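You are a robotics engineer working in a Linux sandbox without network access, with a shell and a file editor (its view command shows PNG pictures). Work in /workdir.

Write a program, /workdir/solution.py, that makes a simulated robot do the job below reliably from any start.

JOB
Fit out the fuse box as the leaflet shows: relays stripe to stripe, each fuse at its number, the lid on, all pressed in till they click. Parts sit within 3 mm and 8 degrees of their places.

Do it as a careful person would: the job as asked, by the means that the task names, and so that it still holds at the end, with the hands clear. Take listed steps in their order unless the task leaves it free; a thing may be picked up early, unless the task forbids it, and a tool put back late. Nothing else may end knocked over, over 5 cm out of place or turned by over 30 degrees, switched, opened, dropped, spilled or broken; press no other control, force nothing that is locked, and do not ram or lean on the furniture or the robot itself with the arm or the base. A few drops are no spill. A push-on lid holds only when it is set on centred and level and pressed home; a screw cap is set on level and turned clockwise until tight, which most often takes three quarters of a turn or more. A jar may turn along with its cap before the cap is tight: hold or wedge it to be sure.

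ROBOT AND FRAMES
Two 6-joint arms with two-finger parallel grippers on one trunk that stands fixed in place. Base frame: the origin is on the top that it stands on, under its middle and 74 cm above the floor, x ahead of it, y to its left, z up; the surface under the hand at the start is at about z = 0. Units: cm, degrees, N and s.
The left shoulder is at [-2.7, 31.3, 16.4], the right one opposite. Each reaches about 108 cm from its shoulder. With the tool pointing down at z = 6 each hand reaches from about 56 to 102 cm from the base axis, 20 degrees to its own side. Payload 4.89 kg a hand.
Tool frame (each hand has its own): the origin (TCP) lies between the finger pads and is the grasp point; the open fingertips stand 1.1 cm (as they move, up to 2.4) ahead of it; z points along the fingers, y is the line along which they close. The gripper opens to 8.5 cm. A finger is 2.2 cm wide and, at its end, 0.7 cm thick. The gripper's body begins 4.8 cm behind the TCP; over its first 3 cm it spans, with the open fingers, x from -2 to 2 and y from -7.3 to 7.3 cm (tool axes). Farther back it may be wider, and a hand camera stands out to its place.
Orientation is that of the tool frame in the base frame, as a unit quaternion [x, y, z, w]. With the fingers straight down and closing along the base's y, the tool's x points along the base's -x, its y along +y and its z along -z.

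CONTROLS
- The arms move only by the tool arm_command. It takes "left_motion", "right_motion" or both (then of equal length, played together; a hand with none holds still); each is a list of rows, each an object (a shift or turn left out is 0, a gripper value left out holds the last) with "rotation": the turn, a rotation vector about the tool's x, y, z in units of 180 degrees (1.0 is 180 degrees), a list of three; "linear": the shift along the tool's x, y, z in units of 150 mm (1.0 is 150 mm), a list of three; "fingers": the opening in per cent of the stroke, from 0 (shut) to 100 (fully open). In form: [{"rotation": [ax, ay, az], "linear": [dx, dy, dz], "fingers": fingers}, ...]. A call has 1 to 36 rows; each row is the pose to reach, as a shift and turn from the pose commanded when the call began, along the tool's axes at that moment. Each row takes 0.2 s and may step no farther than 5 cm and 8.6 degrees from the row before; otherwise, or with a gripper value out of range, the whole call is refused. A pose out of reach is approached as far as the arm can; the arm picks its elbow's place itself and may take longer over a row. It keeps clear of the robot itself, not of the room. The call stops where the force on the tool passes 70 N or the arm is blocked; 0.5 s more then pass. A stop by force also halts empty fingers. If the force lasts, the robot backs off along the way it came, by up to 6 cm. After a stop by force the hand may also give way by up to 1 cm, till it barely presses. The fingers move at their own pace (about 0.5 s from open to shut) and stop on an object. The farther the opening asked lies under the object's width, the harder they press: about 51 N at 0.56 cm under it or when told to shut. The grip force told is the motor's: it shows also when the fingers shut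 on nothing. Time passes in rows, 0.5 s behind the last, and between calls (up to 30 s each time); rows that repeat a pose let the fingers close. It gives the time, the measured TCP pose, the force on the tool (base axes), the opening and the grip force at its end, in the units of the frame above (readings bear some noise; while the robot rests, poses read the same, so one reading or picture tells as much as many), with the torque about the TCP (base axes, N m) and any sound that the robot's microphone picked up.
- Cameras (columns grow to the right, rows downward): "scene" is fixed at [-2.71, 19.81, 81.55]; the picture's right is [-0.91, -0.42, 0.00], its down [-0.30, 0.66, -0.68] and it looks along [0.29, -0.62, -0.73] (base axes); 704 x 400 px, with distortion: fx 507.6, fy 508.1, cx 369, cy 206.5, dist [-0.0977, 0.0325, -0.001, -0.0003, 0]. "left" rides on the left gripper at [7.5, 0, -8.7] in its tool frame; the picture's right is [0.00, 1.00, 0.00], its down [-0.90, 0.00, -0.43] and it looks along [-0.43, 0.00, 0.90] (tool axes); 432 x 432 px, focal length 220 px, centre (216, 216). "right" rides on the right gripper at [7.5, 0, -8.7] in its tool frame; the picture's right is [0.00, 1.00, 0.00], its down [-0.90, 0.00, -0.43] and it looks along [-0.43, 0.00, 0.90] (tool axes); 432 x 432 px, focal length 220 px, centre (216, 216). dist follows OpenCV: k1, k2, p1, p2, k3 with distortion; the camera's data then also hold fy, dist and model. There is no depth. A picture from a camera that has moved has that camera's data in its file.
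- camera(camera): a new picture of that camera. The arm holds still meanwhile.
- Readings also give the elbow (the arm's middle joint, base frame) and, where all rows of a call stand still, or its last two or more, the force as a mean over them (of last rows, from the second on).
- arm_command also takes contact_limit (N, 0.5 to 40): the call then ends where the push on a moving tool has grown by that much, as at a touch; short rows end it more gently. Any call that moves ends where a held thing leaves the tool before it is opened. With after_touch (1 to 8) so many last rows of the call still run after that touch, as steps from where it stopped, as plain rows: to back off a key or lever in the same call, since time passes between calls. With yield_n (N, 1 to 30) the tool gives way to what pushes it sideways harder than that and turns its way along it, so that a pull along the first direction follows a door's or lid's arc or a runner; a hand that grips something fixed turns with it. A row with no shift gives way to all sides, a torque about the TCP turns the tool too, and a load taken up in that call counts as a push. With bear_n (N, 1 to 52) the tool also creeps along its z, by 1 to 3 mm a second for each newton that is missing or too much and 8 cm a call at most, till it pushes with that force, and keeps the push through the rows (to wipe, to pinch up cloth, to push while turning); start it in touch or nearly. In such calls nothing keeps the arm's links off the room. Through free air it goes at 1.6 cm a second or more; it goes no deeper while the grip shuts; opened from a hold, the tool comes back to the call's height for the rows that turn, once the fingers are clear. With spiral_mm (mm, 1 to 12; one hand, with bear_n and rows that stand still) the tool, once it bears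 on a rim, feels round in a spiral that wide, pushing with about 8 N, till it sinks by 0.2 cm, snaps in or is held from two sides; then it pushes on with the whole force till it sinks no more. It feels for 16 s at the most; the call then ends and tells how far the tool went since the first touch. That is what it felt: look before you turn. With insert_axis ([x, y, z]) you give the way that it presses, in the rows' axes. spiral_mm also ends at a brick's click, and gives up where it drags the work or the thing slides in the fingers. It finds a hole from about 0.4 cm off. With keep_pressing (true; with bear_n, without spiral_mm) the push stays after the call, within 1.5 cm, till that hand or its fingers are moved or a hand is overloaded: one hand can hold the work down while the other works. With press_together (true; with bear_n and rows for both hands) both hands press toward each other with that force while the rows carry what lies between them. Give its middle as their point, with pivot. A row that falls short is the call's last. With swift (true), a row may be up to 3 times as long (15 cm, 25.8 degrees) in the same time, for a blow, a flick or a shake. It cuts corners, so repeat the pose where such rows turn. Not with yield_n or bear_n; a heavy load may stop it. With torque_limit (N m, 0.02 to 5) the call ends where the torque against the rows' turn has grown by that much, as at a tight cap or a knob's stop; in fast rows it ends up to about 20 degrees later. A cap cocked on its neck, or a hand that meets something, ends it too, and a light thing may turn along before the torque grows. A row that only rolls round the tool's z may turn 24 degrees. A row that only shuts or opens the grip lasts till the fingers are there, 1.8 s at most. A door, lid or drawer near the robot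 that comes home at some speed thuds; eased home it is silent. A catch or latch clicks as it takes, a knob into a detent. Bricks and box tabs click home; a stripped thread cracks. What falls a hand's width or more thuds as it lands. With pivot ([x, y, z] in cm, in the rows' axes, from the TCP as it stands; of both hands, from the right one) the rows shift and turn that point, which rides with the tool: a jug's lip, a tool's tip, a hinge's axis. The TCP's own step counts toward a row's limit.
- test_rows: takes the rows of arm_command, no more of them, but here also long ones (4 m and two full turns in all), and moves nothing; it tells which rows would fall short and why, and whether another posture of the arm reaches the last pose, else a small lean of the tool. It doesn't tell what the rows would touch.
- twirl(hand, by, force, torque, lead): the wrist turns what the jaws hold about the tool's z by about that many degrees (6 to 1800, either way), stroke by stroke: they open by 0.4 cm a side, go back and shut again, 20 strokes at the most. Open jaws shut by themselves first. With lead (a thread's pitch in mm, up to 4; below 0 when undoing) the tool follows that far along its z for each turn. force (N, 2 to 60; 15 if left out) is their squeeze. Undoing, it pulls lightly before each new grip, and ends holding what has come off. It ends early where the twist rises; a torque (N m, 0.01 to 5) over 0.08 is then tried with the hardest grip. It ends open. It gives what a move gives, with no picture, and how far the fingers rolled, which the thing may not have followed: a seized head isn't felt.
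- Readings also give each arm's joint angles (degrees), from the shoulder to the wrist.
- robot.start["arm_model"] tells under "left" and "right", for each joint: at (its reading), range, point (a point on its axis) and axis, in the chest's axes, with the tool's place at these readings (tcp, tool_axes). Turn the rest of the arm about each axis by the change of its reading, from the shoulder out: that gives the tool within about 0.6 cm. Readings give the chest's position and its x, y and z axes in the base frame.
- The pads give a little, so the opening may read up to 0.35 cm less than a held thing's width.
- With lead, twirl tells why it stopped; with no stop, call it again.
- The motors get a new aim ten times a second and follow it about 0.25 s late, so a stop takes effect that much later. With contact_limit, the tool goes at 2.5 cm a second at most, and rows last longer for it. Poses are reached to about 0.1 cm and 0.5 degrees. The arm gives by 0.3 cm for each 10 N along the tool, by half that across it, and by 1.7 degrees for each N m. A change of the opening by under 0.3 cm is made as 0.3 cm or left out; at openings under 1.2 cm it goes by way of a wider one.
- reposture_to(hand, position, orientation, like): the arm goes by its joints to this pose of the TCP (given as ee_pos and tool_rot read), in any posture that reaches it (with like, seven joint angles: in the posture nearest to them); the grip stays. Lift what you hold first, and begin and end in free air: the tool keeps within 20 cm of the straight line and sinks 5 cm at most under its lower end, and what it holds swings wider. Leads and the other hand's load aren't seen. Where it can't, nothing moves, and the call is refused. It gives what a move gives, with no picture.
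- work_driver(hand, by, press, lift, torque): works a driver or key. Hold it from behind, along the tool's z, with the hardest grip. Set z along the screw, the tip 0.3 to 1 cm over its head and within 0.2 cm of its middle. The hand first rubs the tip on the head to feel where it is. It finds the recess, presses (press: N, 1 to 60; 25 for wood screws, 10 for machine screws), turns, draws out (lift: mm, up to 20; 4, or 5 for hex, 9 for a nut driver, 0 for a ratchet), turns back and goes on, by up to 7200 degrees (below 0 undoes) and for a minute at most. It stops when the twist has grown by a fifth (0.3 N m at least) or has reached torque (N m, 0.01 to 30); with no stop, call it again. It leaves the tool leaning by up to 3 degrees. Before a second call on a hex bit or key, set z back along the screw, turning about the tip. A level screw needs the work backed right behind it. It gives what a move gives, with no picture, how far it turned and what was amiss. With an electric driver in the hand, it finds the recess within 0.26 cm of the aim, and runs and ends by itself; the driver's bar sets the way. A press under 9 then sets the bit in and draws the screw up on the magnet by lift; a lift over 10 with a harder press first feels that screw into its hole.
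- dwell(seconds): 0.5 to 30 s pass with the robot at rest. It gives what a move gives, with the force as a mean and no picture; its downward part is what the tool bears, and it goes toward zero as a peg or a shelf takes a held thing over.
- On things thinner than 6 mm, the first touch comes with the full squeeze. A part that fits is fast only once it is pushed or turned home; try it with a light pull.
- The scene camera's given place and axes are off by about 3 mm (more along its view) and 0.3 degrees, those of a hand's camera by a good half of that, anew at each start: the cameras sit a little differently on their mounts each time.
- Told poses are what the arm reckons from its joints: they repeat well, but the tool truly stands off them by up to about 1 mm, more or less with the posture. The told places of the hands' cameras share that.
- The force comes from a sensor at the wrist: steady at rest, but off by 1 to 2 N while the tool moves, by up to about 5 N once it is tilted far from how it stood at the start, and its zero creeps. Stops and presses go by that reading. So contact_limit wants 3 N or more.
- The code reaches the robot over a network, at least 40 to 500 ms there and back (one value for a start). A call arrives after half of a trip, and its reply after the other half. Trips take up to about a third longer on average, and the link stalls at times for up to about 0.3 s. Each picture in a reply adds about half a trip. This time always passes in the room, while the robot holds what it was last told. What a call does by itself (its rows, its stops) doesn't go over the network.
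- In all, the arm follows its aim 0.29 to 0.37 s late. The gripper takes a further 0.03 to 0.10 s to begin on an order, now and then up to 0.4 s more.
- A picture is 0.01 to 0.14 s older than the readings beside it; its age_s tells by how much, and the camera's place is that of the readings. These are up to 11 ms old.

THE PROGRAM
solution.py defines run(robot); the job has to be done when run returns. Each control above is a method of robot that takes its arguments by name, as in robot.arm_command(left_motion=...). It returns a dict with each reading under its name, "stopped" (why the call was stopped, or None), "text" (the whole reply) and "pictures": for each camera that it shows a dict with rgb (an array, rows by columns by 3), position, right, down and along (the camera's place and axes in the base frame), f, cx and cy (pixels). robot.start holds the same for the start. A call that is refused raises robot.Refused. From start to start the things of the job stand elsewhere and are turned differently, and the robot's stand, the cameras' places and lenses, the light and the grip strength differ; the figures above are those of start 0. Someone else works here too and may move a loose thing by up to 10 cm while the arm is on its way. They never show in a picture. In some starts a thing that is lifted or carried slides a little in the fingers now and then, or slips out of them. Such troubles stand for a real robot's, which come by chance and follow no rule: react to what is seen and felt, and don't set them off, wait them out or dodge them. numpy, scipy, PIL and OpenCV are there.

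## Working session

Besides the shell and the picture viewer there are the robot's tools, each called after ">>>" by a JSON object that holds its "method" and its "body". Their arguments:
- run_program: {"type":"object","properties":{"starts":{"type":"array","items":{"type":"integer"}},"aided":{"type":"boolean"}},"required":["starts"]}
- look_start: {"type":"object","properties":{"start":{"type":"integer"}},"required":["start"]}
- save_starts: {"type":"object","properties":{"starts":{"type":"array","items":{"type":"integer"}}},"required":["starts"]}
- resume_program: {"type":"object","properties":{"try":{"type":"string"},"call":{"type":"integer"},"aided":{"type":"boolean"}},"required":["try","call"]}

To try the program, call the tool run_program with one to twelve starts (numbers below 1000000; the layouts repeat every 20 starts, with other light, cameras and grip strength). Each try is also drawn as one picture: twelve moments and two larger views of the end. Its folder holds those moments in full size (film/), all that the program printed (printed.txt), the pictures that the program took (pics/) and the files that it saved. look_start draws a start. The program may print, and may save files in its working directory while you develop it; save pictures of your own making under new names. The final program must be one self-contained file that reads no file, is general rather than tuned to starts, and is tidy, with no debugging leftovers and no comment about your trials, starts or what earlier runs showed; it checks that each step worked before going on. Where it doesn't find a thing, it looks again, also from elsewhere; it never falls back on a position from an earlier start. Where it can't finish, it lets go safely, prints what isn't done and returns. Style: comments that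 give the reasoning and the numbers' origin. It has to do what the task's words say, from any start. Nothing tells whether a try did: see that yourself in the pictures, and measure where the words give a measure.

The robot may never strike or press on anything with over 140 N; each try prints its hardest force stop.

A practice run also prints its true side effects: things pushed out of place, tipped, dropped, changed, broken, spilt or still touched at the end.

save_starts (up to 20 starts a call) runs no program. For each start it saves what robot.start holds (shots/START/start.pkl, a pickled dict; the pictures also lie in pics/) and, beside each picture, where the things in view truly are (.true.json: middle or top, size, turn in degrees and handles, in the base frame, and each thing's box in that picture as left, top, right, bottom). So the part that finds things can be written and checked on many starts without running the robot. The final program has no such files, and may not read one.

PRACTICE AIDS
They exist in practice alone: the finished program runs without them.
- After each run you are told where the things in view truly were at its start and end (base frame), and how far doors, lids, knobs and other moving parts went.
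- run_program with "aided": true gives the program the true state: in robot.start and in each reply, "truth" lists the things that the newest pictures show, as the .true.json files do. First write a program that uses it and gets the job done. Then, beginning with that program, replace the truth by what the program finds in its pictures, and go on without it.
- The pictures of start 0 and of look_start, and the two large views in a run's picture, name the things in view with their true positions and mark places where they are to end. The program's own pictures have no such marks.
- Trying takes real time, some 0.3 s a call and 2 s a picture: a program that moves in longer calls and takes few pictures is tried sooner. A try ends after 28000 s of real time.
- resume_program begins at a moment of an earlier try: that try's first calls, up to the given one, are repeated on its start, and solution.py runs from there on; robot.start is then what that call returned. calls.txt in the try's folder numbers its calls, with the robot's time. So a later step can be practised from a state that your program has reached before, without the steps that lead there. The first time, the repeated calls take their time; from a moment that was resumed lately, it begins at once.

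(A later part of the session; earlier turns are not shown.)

View /workdir/m_scene0.png

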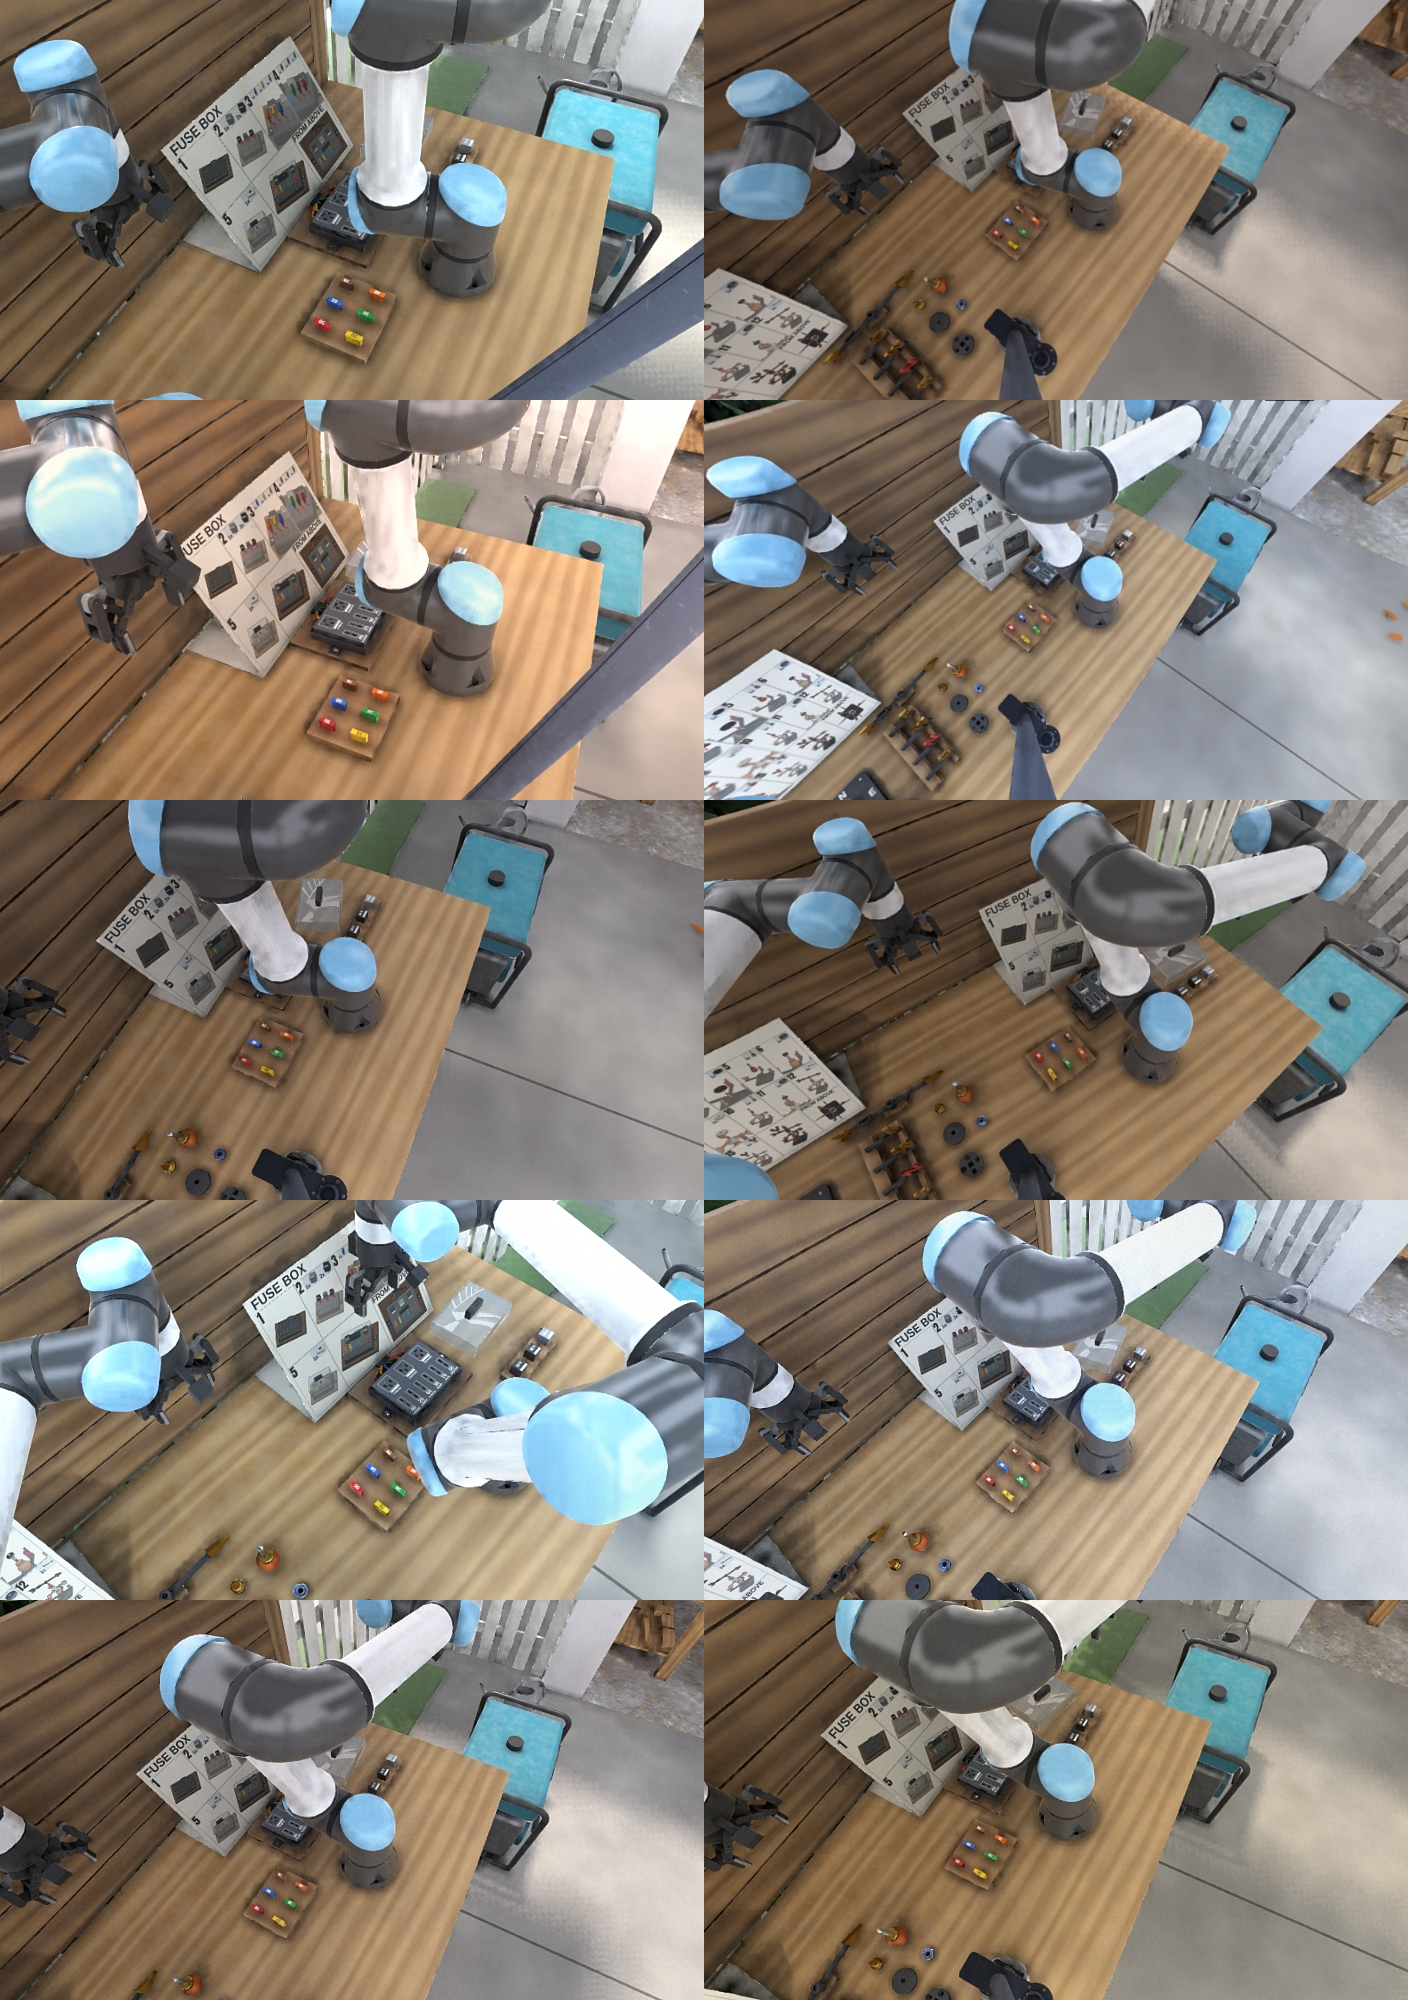

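View /workdir/m_right.png

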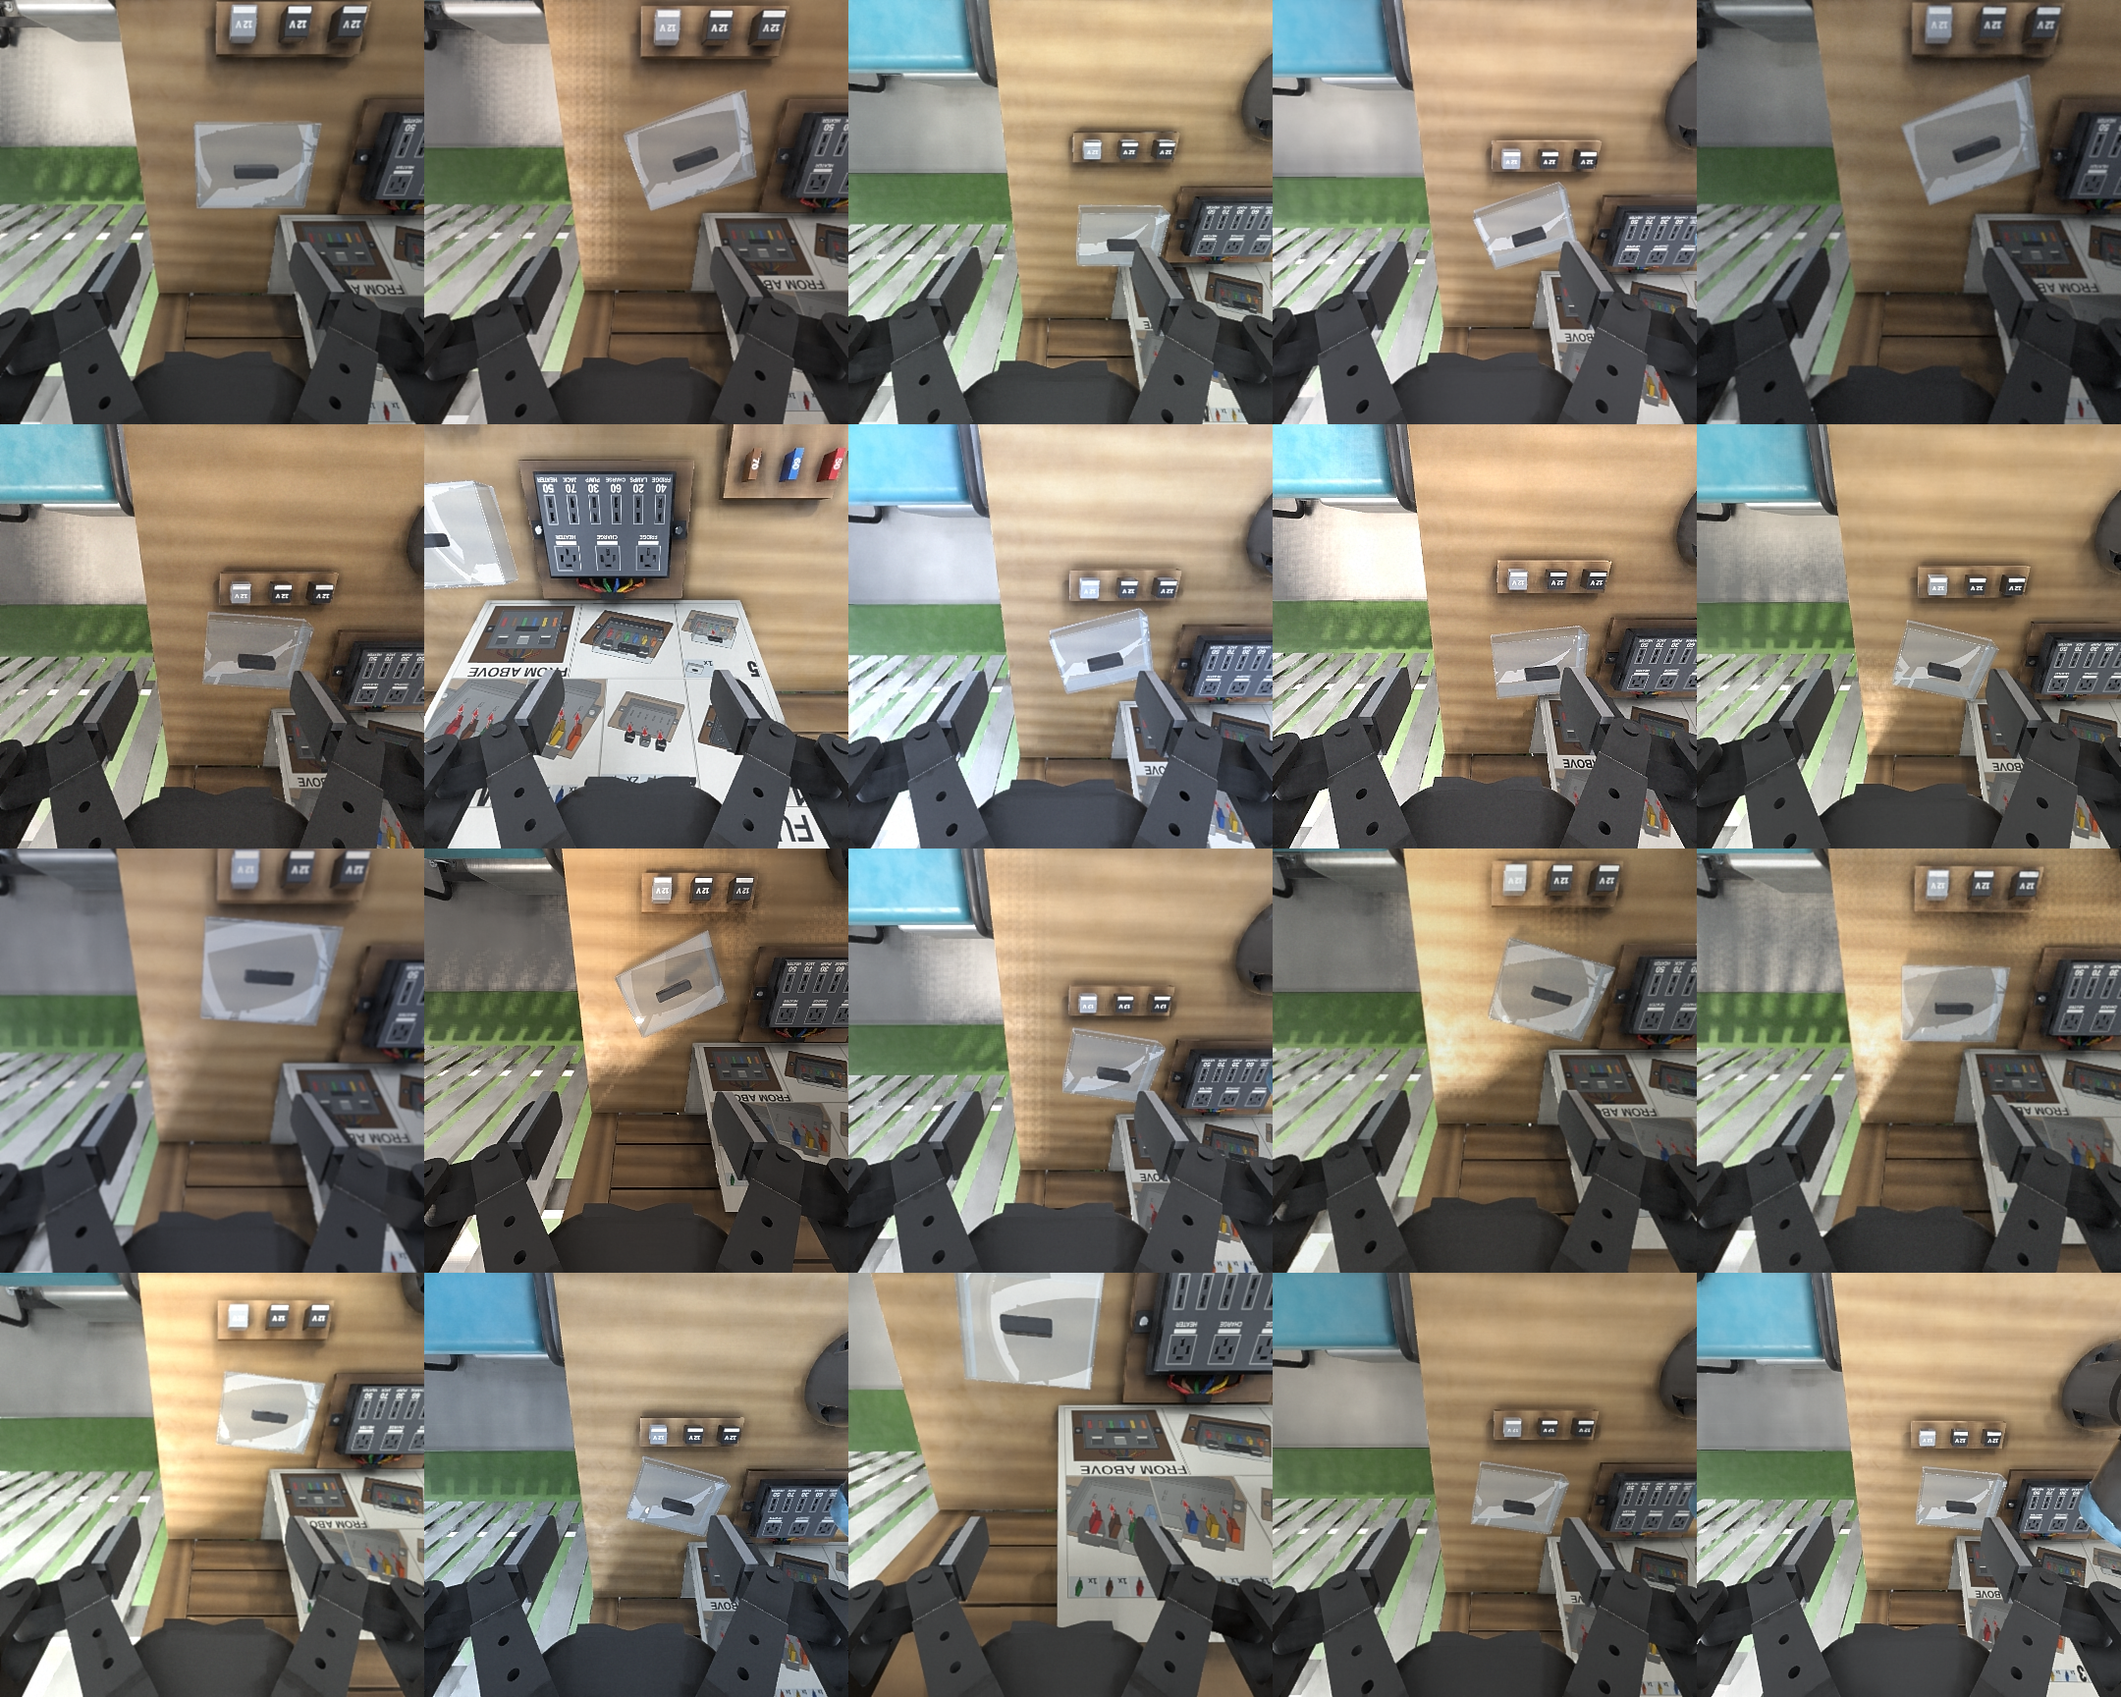

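```bash
cd /workdir; cat > lib_explore.py <<'E'
import numpy as np, cv2, pickle
from scipy.spatial.transform import Rotation as Rot
DOWN=Rot.from_quat([0,1,0,0])
def ori(yaw=0,pitch=0,roll=0):
    return Rot.from_euler('z',yaw,degrees=True)*Rot.from_euler('y',-pitch,degrees=True)*Rot.from_euler('x',roll,degrees=True)*DOWN
class H:
    def __init__(s,robot):
        s.r=robot; s.last=robot.start; s.n=0
    def pose(s):
        return np.array(s.last['right_ee_pos']),Rot.from_quat(s.last['right_tool_rot'])
    def rows(s,p,R,fingers=None,step=4.5,n=None):
        p0,R0=s.pose()
        d=R0.inv().apply(np.array(p,float)-p0); rv=(R0.inv()*R).as_rotvec(degrees=True)
        if n is None: n=int(max(1,np.ceil(np.linalg.norm(d)/step),np.ceil(np.linalg.norm(rv)/8)))
        rows=[]
        for i in range(1,n+1):
            r={'linear':list(map(float,d*i/n/15)),'rotation':list(map(float,rv*i/n/180))}
            if fingers is not None: r['fingers']=fingers
            rows.append(r)
        return rows
    def move(s,p,R,fingers=None,step=4.5,n=None,**kw):
        s.last=s.r.arm_command(right_motion=s.rows(p,R,fingers,step,n),**kw)
        print('MOVE',np.round(p,2),kw,'->',s.last['right_ee_pos'],s.last['right_tool_rot'],s.last['right_ft_force'],s.last['right_width'],s.last['right_joint angles'],s.last['stopped'], list(s.last.get('pictures',{}).keys()))
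        return s.last
    def shot(s,name,cam='right'):
        o=s.r.camera(camera=cam)
        p=o['pictures'][cam]
        pickle.dump(o,open(name+'.pkl','wb'))
        cv2.imwrite(name+'.png',p['rgb'][...,::-1])
        return o
E
cat lib_explore.py > solution.py; cat >> solution.py <<'E'
def run(robot):
    h=H(robot)
    p,R=h.pose()
    print(dir(robot))
    h.move([p[0],p[1],30],ori())
    print(h.last['text']); print({k:v for k,v in h.last.items() if k not in('pictures','text')})
    h.move([30,-60,30],ori())
    h.move([32,-45,28],ori())
    o=h.shot('a0'); print(o['text']); print(o.keys())
    h.move([34,-45,24],ori(0,40)); h.shot('leaf0')
    h.move([34,-45,28],ori(0,60)); h.shot('leaf1')
    h.move([38,-35,26],ori(0,65)); h.shot('leaf2')
    h.move([38,-55,26],ori(0,65)); h.shot('leaf3')
    h.move([38,-55,18],ori(0,45)); h.shot('leaf4')
    h.move([38,-38,18],ori(0,45)); h.shot('leaf5')
    h.move([33,-45,20],ori(0,0)); h.shot('box0')
    h.move([33,-45,12],ori(0,0)); h.shot('box1')
    h.move([33,-45,20],ori(0,0))
    h.move([28,-22.5,20],ori(0,0))
    h.move([25,-22.5,10],ori(0,0)); h.shot('fuse0')
    h.move([28,-22.5,20],ori(0,0))
    h.move([33,-45,20],ori(0,0))
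    h.move([30,-68,16],ori(0,0)); h.shot('lid0')
    h.move([18,-68.5,12],ori(0,0)); h.shot('relay0')
E
```

```text
(no output)
```

>>> {"method": "run_program", "body": {"starts": [0], "aided": true}}

```text
start 0: the program ran to its end; ended at 27 s after 30 calls; force stops 0; side effects: none; picture: runs/003_start0/film.png
truly, at the start (base frame, cm): orange fuse middle [16.9, -27.3, 2.3], turned -90.0 degrees; yellow fuse middle [16.9, -17.7, 2.3], turned -90.0 degrees; blue fuse middle [23.1, -22.5, 2.3], turned -90.0 degrees; green fuse middle [16.9, -22.5, 2.3], turned -90.0 degrees; brown fuse middle [23.1, -27.3, 2.3], turned -90.0 degrees; red fuse middle [23.1, -17.7, 2.3], turned -90.0 degrees; black relay middle [14.5, -62.5, 2.6], turned -90.0 degrees; grey relay middle [14.5, -74.5, 2.6], turned -90.0 degrees; black relay middle [14.5, -68.5, 2.6], turned -90.0 degrees; fuse box lid middle [31.2, -71.9, 3.3], turned -90.0 degrees; ball mast middle [26.5, 3.0, 5.3], turned -90.0 degrees; brass finial middle [27.5, 10.0, 2.1], turned -90.0 degrees; vane arrow middle [35.0, 19.5, 2.5], turned -90.0 degrees; leaflet middle [50.1, -45.0, 13.3], turned -90.0 degrees
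truly, at the end (base frame, cm): orange fuse middle [16.9, -27.3, 2.3], turned -90.0 degrees; yellow fuse middle [16.9, -17.7, 2.3], turned -90.0 degrees; blue fuse middle [23.1, -22.5, 2.3], turned -90.0 degrees; green fuse middle [16.9, -22.5, 2.3], turned -90.0 degrees; brown fuse middle [23.1, -27.3, 2.3], turned -90.0 degrees; red fuse middle [23.1, -17.7, 2.3], turned -90.0 degrees; black relay middle [14.5, -62.5, 2.6], turned -90.0 degrees; grey relay middle [14.5, -74.5, 2.6], turned -90.0 degrees; black relay middle [14.5, -68.5, 2.6], turned -90.0 degrees; fuse box lid middle [31.2, -71.9, 3.3], turned -90.0 degrees; ball mast middle [26.5, 3.0, 5.3], turned -90.0 degrees; brass finial middle [27.5, 10.0, 2.1], turned -90.0 degrees; vane arrow middle [35.0, 19.5, 2.5], turned -90.0 degrees; leaflet middle [50.1, -45.0, 13.3], turned -90.0 degrees
 [ 32 -45  28] {} -> [32.03, -44.97, 28.08] [0.001, 1.0, 0.001, 0.0] [0.1, -0.7, 0.1] 8.51 [-37.4, -38.7, 0.0, 124.7, 85.9, 89.9, -37.3] None []
taken
dict_keys(['stopped', 'text', 'taken', 'truth', 'pictures'])
MOVE [ 34 -45  24] {} -> [32.85, -44.99, 26.35] [0.0, 0.989, 0.002, 0.148] [-1.0, -0.1, 0.0] 8.51 [-50.9, -52.6, 0.0, 134.7, 92.8, 76.8, -49.6] None []
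MOVE [ 34 -45  28] {} -> [32.84, -44.97, 26.34] [0.0, 0.989, 0.003, 0.149] [-1.0, -0.2, 0.2] 8.51 [-51.0, -52.7, 0.0, 134.7, 92.6, 76.6, -49.8] None []
MOVE [ 38 -35  26] {} -> [32.84, -44.97, 26.34] [0.0, 0.989, 0.003, 0.149] [-0.8, -0.2, 0.3] 8.51 [-51.0, -52.7, 0.0, 134.7, 92.6, 76.6, -49.8] None []
MOVE [ 38 -55  26] {} -> [32.89, -45.05, 26.34] [-0.001, 0.988, 0.0, 0.154] [-1.2, -0.1, 0.0] 8.51 [-51.7, -53.3, 0.0, 135.0, 92.8, 76.1, -50.4] None []
MOVE [ 38 -55  18] {} -> [33.02, -45.35, 26.13] [0.0, 0.987, 0.003, 0.158] [-0.9, 0.1, -0.1] 8.51 [-52.8, -53.4, 0.0, 135.4, 93.0, 75.4, -51.4] None []
MOVE [ 38 -38  18] {} -> [33.05, -45.22, 26.03] [0.0, 0.987, 0.003, 0.158] [-0.9, -0.2, -0.6] 8.51 [-52.3, -53.4, 0.0, 135.5, 93.3, 75.5, -50.9] None []
MOVE [ 33 -45  20] {} -> [33.03, -44.97, 20.04] [0.0, 1.0, -0.001, 0.003] [0.2, 0.1, 0.9] 8.51 [-35.9, -36.3, 0.0, 135.8, 99.8, 89.9, -35.9] None []
MOVE [ 33 -45  12] {} -> [32.97, -45.02, 12.08] [0.0, 1.0, -0.002, -0.002] [0.1, 0.0, 0.8] 8.51 [-35.7, -30.9, 0.0, 145.9, 115.0, 90.3, -35.7] None []
MOVE [ 33 -45  20] {} -> [33.01, -45.04, 19.87] [0.0, 1.0, 0.003, 0.003] [0.1, 0.2, -0.3] 8.51 [-36.4, -36.2, 0.0, 135.9, 99.7, 89.6, -36.4] None []
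MOVE [ 28.  -22.5  20. ] {} -> [27.97, -22.57, 20.01] [0.001, 1.0, -0.003, -0.001] [0.3, -0.3, -0.1] 8.51 [14.6, -31.2, 0.0, 133.7, 102.4, 90.2, 14.7] None []
MOVE [ 25.  -22.5  10. ] {} -> [25.05, -22.47, 10.03] [0.001, 1.0, -0.001, -0.002] [0.1, 0.2, 0.6] 8.51 [16.4, -28.2, 0.0, 148.2, 119.8, 90.1, 16.5] None []
MOVE [ 28.  -22.5  20. ] {} -> [27.94, -22.47, 19.94] [0.001, 1.0, 0.001, 0.003] [-0.2, 0.1, -0.1] 8.51 [14.5, -31.6, 0.0, 134.2, 102.9, 90.0, 14.6] None []
MOVE [ 33 -45  20] {} -> [33.13, -44.99, 19.94] [-0.004, 1.0, 0.003, -0.001] [0.1, 0.5, 0.2] 8.51 [-35.9, -35.7, 0.0, 135.6, 99.6, 89.8, -36.4] None []
MOVE [ 30 -68  16] {} -> [29.95, -68.0, 16.03] [0.0, 1.0, 0.0, -0.003] [0.2, 0.6, 0.0] 8.51 [-69.4, -17.3, 0.0, 132.6, 115.1, 90.2, -69.4] None []
MOVE [ 18.  -68.5  12. ] {} -> [18.09, -68.49, 12.03] [0.0, 1.0, 0.0, 0.003] [0.0, 0.2, 0.2] 8.51 [-93.3, -26.5, 0.0, 144.2, 117.7, 89.6, -93.2] None []
```

```bash
cd /workdir; ls runs/003_start0 runs/003_start0/pics; head -c 3500 runs/003_start0/printed.txt; cat runs/003_start0/calls.txt | head -10; cat > mont.py <<'E'
import sys,cv2,numpy as np
# usage: mont.py out scale cols files...
out=sys.argv[1];sc=float(sys.argv[2]);cols=int(sys.argv[3])
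ims=[]
for f in sys.argv[4:]:
    im=cv2.resize(cv2.imread(f),None,fx=sc,fy=sc,interpolation=cv2.INTER_CUBIC)
    cv2.putText(im,'/'.join(f.split('/')[-3:])[-40:],(3,14),0,.45,(0,255,255),1); ims.append(im)
h=max(i.shape[0] for i in ims);w=max(i.shape[1] for i in ims)
ims=[cv2.copyMakeBorder(i,0,h-i.shape[0],0,w-i.shape[1],0) for i in ims]
while len(ims)%cols: ims.append(np.zeros_like(ims[0]))
cv2.imwrite(out,np.vstack([np.hstack(ims[i:i+cols]) for i in range(0,len(ims),cols)]))
E
cd runs/003_start0; python3 ../../mont.py ../../m.png 2 2 leaf0.png box1.png fuse0.png relay0.png
```

```text
runs/003_start0:
a0.pkl
a0.png
box0.pkl
box0.png
box1.pkl
box1.png
calls.txt
film
film.png
fuse0.pkl
fuse0.png
leaf0.pkl
leaf0.png
leaf1.pkl
leaf1.png
leaf2.pkl
leaf2.png
leaf3.pkl
leaf3.png
leaf4.pkl
leaf4.png
leaf5.pkl
leaf5.png
lid0.pkl
lid0.png
pics
printed.txt
relay0.pkl
relay0.png
solution.py

runs/003_start0/pics:
000_left.json
000_left.png
000_right.json
000_right.png
000_scene.json
000_scene.png
004_right.json
004_right.png
007_right.json
007_right.png
009_right.json
009_right.png
011_right.json
011_right.png
013_right.json
013_right.png
015_right.json
015_right.png
018_right.json
018_right.png
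020_right.json
020_right.png
022_right.json
022_right.png
027_right.json
027_right.png
032_right.json
032_right.png
034_right.json
034_right.png
['Refused', '__class__', '__delattr__', '__dict__', '__dir__', '__doc__', '__eq__', '__firstlineno__', '__format__', '__ge__', '__getattr__', '__getattribute__', '__getstate__', '__gt__', '__hash__', '__init__', '__init_subclass__', '__le__', '__lt__', '__module__', '__ne__', '__new__', '__reduce__', '__reduce_ex__', '__repr__', '__setattr__', '__sizeof__', '__static_attributes__', '__str__', '__subclasshook__', '__weakref__', '_answer', '_n', 'start']
MOVE [ 30.62 -77.86  30.  ] {} -> [30.65, -77.89, 30.02] [0.0, 1.0, 0.0, 0.0] [0.1, 0.1, -0.2] 8.51 [-73.4, -10.3, 0.0, 106.2, 95.9, 90.0, -73.4] None []
clock: 1.0
left_ee_pos: [46.72, -8.2, 25.45]
left_tool_rot: [0.001, 1.0, 0.0, 0.0]
left_ft_force: [0.1, 0.1, 0.0]
left_torque: [-0.02, 0.0, 0.0]
left_width: 8.51
left_gripper_force: 0.0
left_joint angles: [39.0, 20.1, 0.0, 79.6, 99.7, 90.0, 38.9]
left_elbow: [16.89, 32.31, 56.29]
right_ee_pos: [30.65, -77.89, 30.02]
right_tool_rot: [0.0, 1.0, 0.0, 0.0]
right_ft_force: [0.1, 0.1, -0.2]
right_torque: [-0.02, 0.01, -0.01]
right_width: 8.51
right_gripper_force: 0.1
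right_joint angles: [-73.4, -10.3, 0.0, 106.2, 95.9, 90.0, -73.4]
right_elbow: [4.5, -34.49, 58.22]
right joints allow a turn about the tool's z of: [240.0, -100.0]
chest position: [0.01, 0.01, 16.39]
chest axes: [[1.0, 0.0, 0.0], [0.0, 1.0, 0.0], [0.0, 0.0, 1.0]]
{'stopped': None, 'clock': 1.0, 'left_ee_pos': [46.72, -8.2, 25.45], 'left_tool_rot': [0.001, 1.0, 0.0, 0.0], 'left_ft_force': [0.1, 0.1, 0.0], 'left_torque': [-0.02, 0.0, 0.0], 'left_width': 8.51, 'left_gripper_force': 0.0, 'left_joint angles': [39.0, 20.1, 0.0, 79.6, 99.7, 90.0, 38.9], 'left_elbow': [16.89, 32.31, 56.29], 'right_ee_pos': [30.65, -77.89, 30.02], 'right_tool_rot': [0.0, 1.0, 0.0, 0.0], 'right_ft_force': [0.1, 0.1, -0.2], 'right_torque': [-0.02, 0.01, -0.01], 'right_width': 8.51, 'right_gripper_force': 0.1, 'right_joint angles': [-73.4, -10.3, 0.0, 106.2, 95.9, 90.0, -73.4], 'right_elbow': [4.5, -34.49, 58.22], "right joints allow a turn about the tool's z of": [240.0, -100.0], 'chest position': [0.01, 0.01, 16.39], 'chest axes': [[1.0, 0.0, 0.0], [0.0, 1.0, 0.0], [0.0, 0.0, 1.0]], 'truth': [{'name': 'orange fuse', 'centre': [16.9, -27.3, 2.3], 'size': [1.0, 3.0, 3.4], 'yaw': -90.0, 'tilt': 0, 'foot_top_z': [0.6, 4.0]}, {'name': 'yellow fuse', 'centre': [16.9, -17.7, 2.3], 'size': [1.0, 3.0, 3.4], 'yaw': -90.0, 'tilt': 0, 'foot_top_z': [0.6, 4.0]}, {'name': 'blue fuse', 'centre': [23.1, -22.5, 2.3], 'size': [1.0, 3.0, 3.4], 'yaw': -90.0, 'tilt': 0, 'foot_top_z': [0.6, 4.0]}, {'name': 'green fuse', 'centre': [16.9, -22.5, 2.3], 'size': [1.0, 3.0, 3.4], 'yaw': -90.0, 'tilt': 0, 'foot_top_z': [0.6, 4.0]}, {'name': 'brown fuse', 'centre': [23.1, -27.3, 2.3], 'size': [1.0, 3.0, 3.4], 'yaw': -90.0, 'tilt': 0, 'foot_top_z': [0.6, 4.0]}, {'name': 'red fuse', 'centre': [23.1, -17.7, 2.3], 'size': [1.0, 3.0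, 3.4], 'yaw': -90.0, 'tilt': 0, 'foot_top_z': [0.6, 4.0]}, {'name': 'black relay', 'centre': [14.5, -62.5, 2.6], 'size': [2.8, 2.8, 3.7], 'yaw': -90.0, 'tilt': 0, 'foot_top_z': [0.7, 4.4]}, {'name': 'grey relay', 'centre': [14.5, -74.5, 2.6], 'size': [2.8, 2.8, 3.7], 'yaw': -90.0, 'tilt': 0, 'foot_top_z': [0.7, 4.4]}, {'name': 'black relay', 'centre': [14.5, -68.5, 2.6], 'size': [2.8, 2.8, 3.7], 'yaw': -90.0, 'tilt': 0, 'foot_top_z': [0.7, 4.4]}, {'name': 'fuse box lid', 'centre': [31.2, -71.9, 3.3], 'size': [17.1, 12.5, 6.5], 'yaw': -90.0, 'tilt': 0, 'foot_top_z': [0.0, 6.5]}, {'name': 'ball mast', 'centre': [21 1.0 s arm_command
2 2.6 s arm_command
3 4.2 s arm_command
4 4.3 s camera
5 5.9 s arm_command
6 6.0 s camera
7 7.1 s arm_command
8 7.2 s camera
9 8.3 s arm_command
10 8.4 s camera
```

View /workdir/m.png

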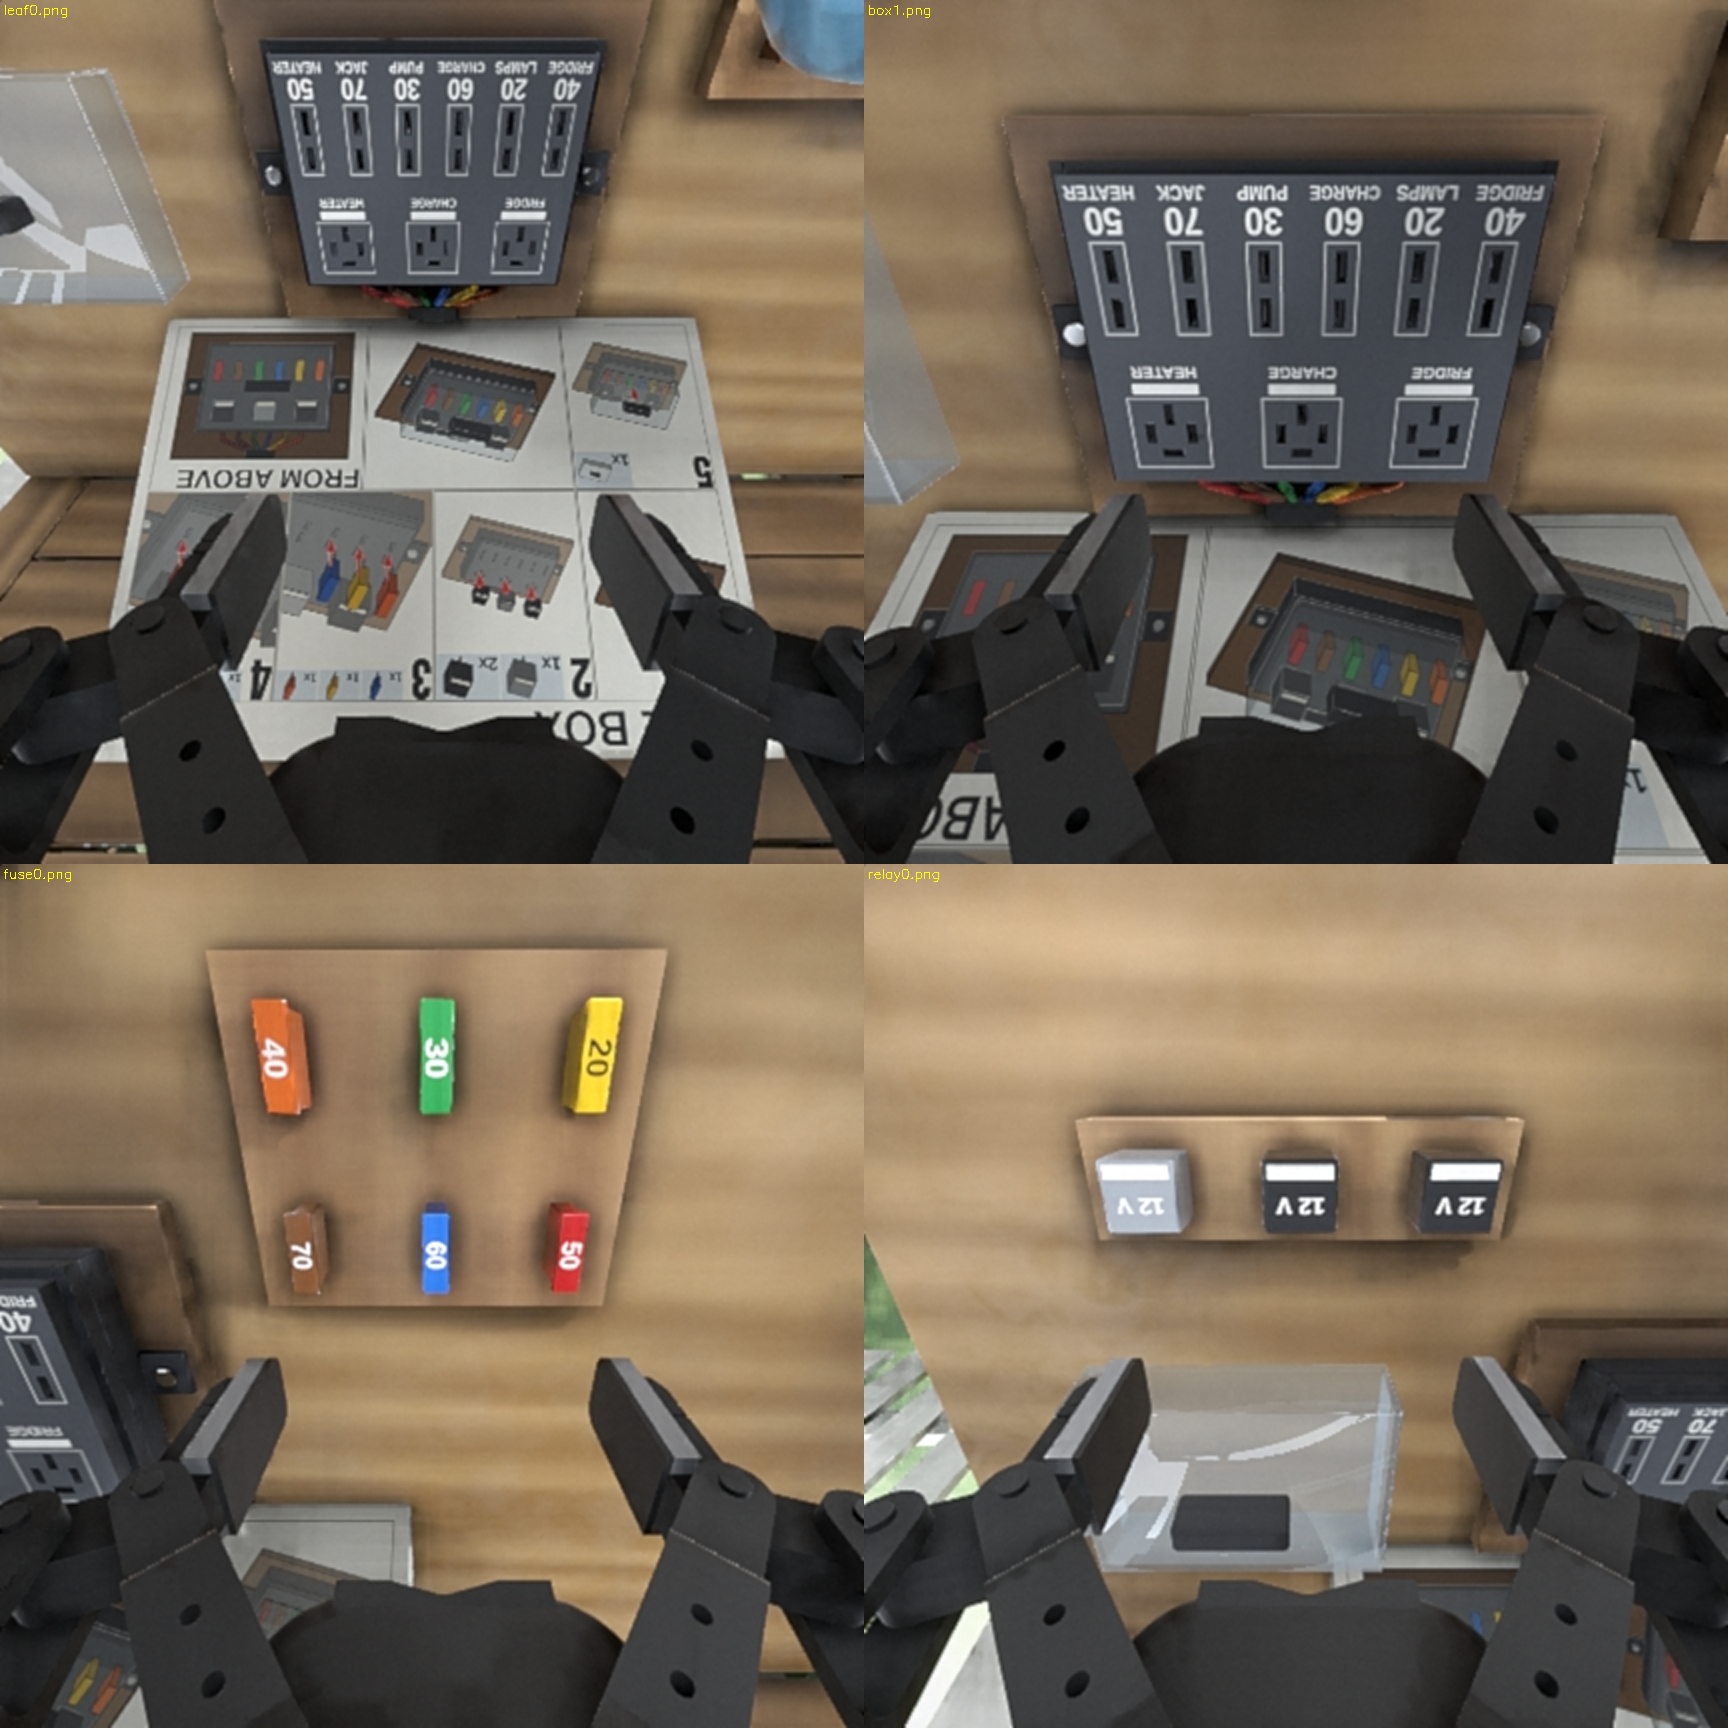

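```bash
cd /workdir; cat > lib_explore.py <<'E'
import numpy as np, cv2, pickle
from scipy.spatial.transform import Rotation as Rot
DOWN=Rot.from_quat([0,1,0,0])
def ori(yaw=0,pitch=0,roll=0):
    return Rot.from_euler('z',yaw,degrees=True)*Rot.from_euler('y',-pitch,degrees=True)*Rot.from_euler('x',roll,degrees=True)*DOWN
class H:
    def __init__(s,robot):
        s.r=robot; s.last=robot.start; s.n=0; s.log=[]
    def pose(s):
        return np.array(s.last['right_ee_pos']),Rot.from_quat(s.last['right_tool_rot'])
    def rows(s,p,R,fingers=None,step=4.5,n=None,hold=0):
        p0,R0=s.pose()
        d=R0.inv().apply(np.array(p,float)-p0); rv=(R0.inv()*R).as_rotvec(degrees=True)
        if n is None: n=int(max(1,np.ceil(np.linalg.norm(d)/step),np.ceil(np.linalg.norm(rv)/8)))
        rows=[]
        for i in list(range(1,n+1))+[n]*hold:
            r={'linear':list(map(float,d*i/n/15)),'rotation':list(map(float,rv*i/n/180))}
            if fingers is not None: r['fingers']=fingers
            rows.append(r)
        return rows
    def move(s,p,R,fingers=None,step=4.5,n=None,hold=0,say=False,**kw):
        s.last=s.r.arm_command(right_motion=s.rows(p,R,fingers,step,n,hold),**kw)
        if say: s.say(f'MOVE {np.round(p,2)} {kw}')
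        return s.last
    def say(s,t=''):
        l=s.last
        print(t,'->',l['right_ee_pos'],l['right_tool_rot'],l['right_ft_force'],l['right_torque'],l['right_width'],l['right_gripper_force'],l['stopped'],{k:v for k,v in l.items() if not k.startswith(('left','right','chest')) and k not in('text','truth','pictures','stopped')})
    def shot(s,name,cam='right'):
        o=s.r.camera(camera=cam)
        p=o['pictures'][cam]
        o['reading']={k:v for k,v in s.last.items() if k not in('truth','pictures')}
        pickle.dump(o,open(name+'.pkl','wb'))
        cv2.imwrite(name+'.png',p['rgb'][...,::-1])
        return o
E
cat lib_explore.py > solution.py; cat >> solution.py <<'E'
def run(robot):
    h=H(robot)
    p,R=h.pose()
    h.move([p[0],p[1],30],ori())
    h.move([34,-66,28],ori(20,20),say=1)
    h.move([38,-64,24],ori(20,50),say=1,hold=2); h.shot('leaf0')
    h.move([42,-58,22],ori(10,45),say=1,hold=2); h.shot('leaf1')
    h.move([44,-50,26],ori(10,35),say=1,hold=2); h.shot('leaf2')
    h.move([43,-42,27],ori(0,30),say=1,hold=2); h.shot('leaf3')
    h.move([33,-45,22],ori(0,0),hold=2); h.shot('box0')
    h.move([33,-45,12],ori(0,0),hold=2); h.shot('box1')
    h.move([31,-45,8],ori(0,0),hold=2); h.shot('box2')
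    h.move([30,-45,11],ori(0,0),hold=2); h.shot('box3')
    h.move([30,-45,11],ori(45,0),hold=2,say=1); h.shot('box4')
    h.move([30,-45,11],ori(90,0),hold=2,say=1); h.shot('box5')
    h.move([30,-45,11],ori(0,0),hold=2,say=1)
    h.move([30,-45,11],ori(-45,0),hold=2,say=1); h.shot('box6')
    h.move([30,-45,11],ori(-90,0),hold=2,say=1); h.shot('box7')
    h.move([31,-72,14],ori(-90,0),hold=2,say=1); h.shot('lid1')
    h.move([31,-72,14],ori(0,0),hold=2,say=1); h.shot('lid2')
    h.move([31,-72,14],ori(90,0),hold=2,say=1); h.shot('lid3')
    h.move([35,-72,14],ori(0,0),hold=2,say=1); h.shot('lid4')
    h.move([14.5,-62.5,12],ori(0,0),hold=2,say=1); h.shot('relay1')
    h.move([14.5,-62.5,7],ori(0,0),hold=2,say=1,fingers=50); h.shot('relay2')
    h.move([14.5,-62.5,12],ori(0,0),hold=2,say=1)
    h.move([30,-55,14],ori(0,0),hold=2,say=1)
    h.move([30,-35,14],ori(0,0),hold=2,say=1)
    h.move([16.9,-27.3,12],ori(0,0),hold=2,say=1,fingers=25); h.shot('fuse1')
    h.move([16.9,-27.3,7],ori(0,0),hold=2,say=1); h.shot('fuse2')
E
```

```text
(no output)
```

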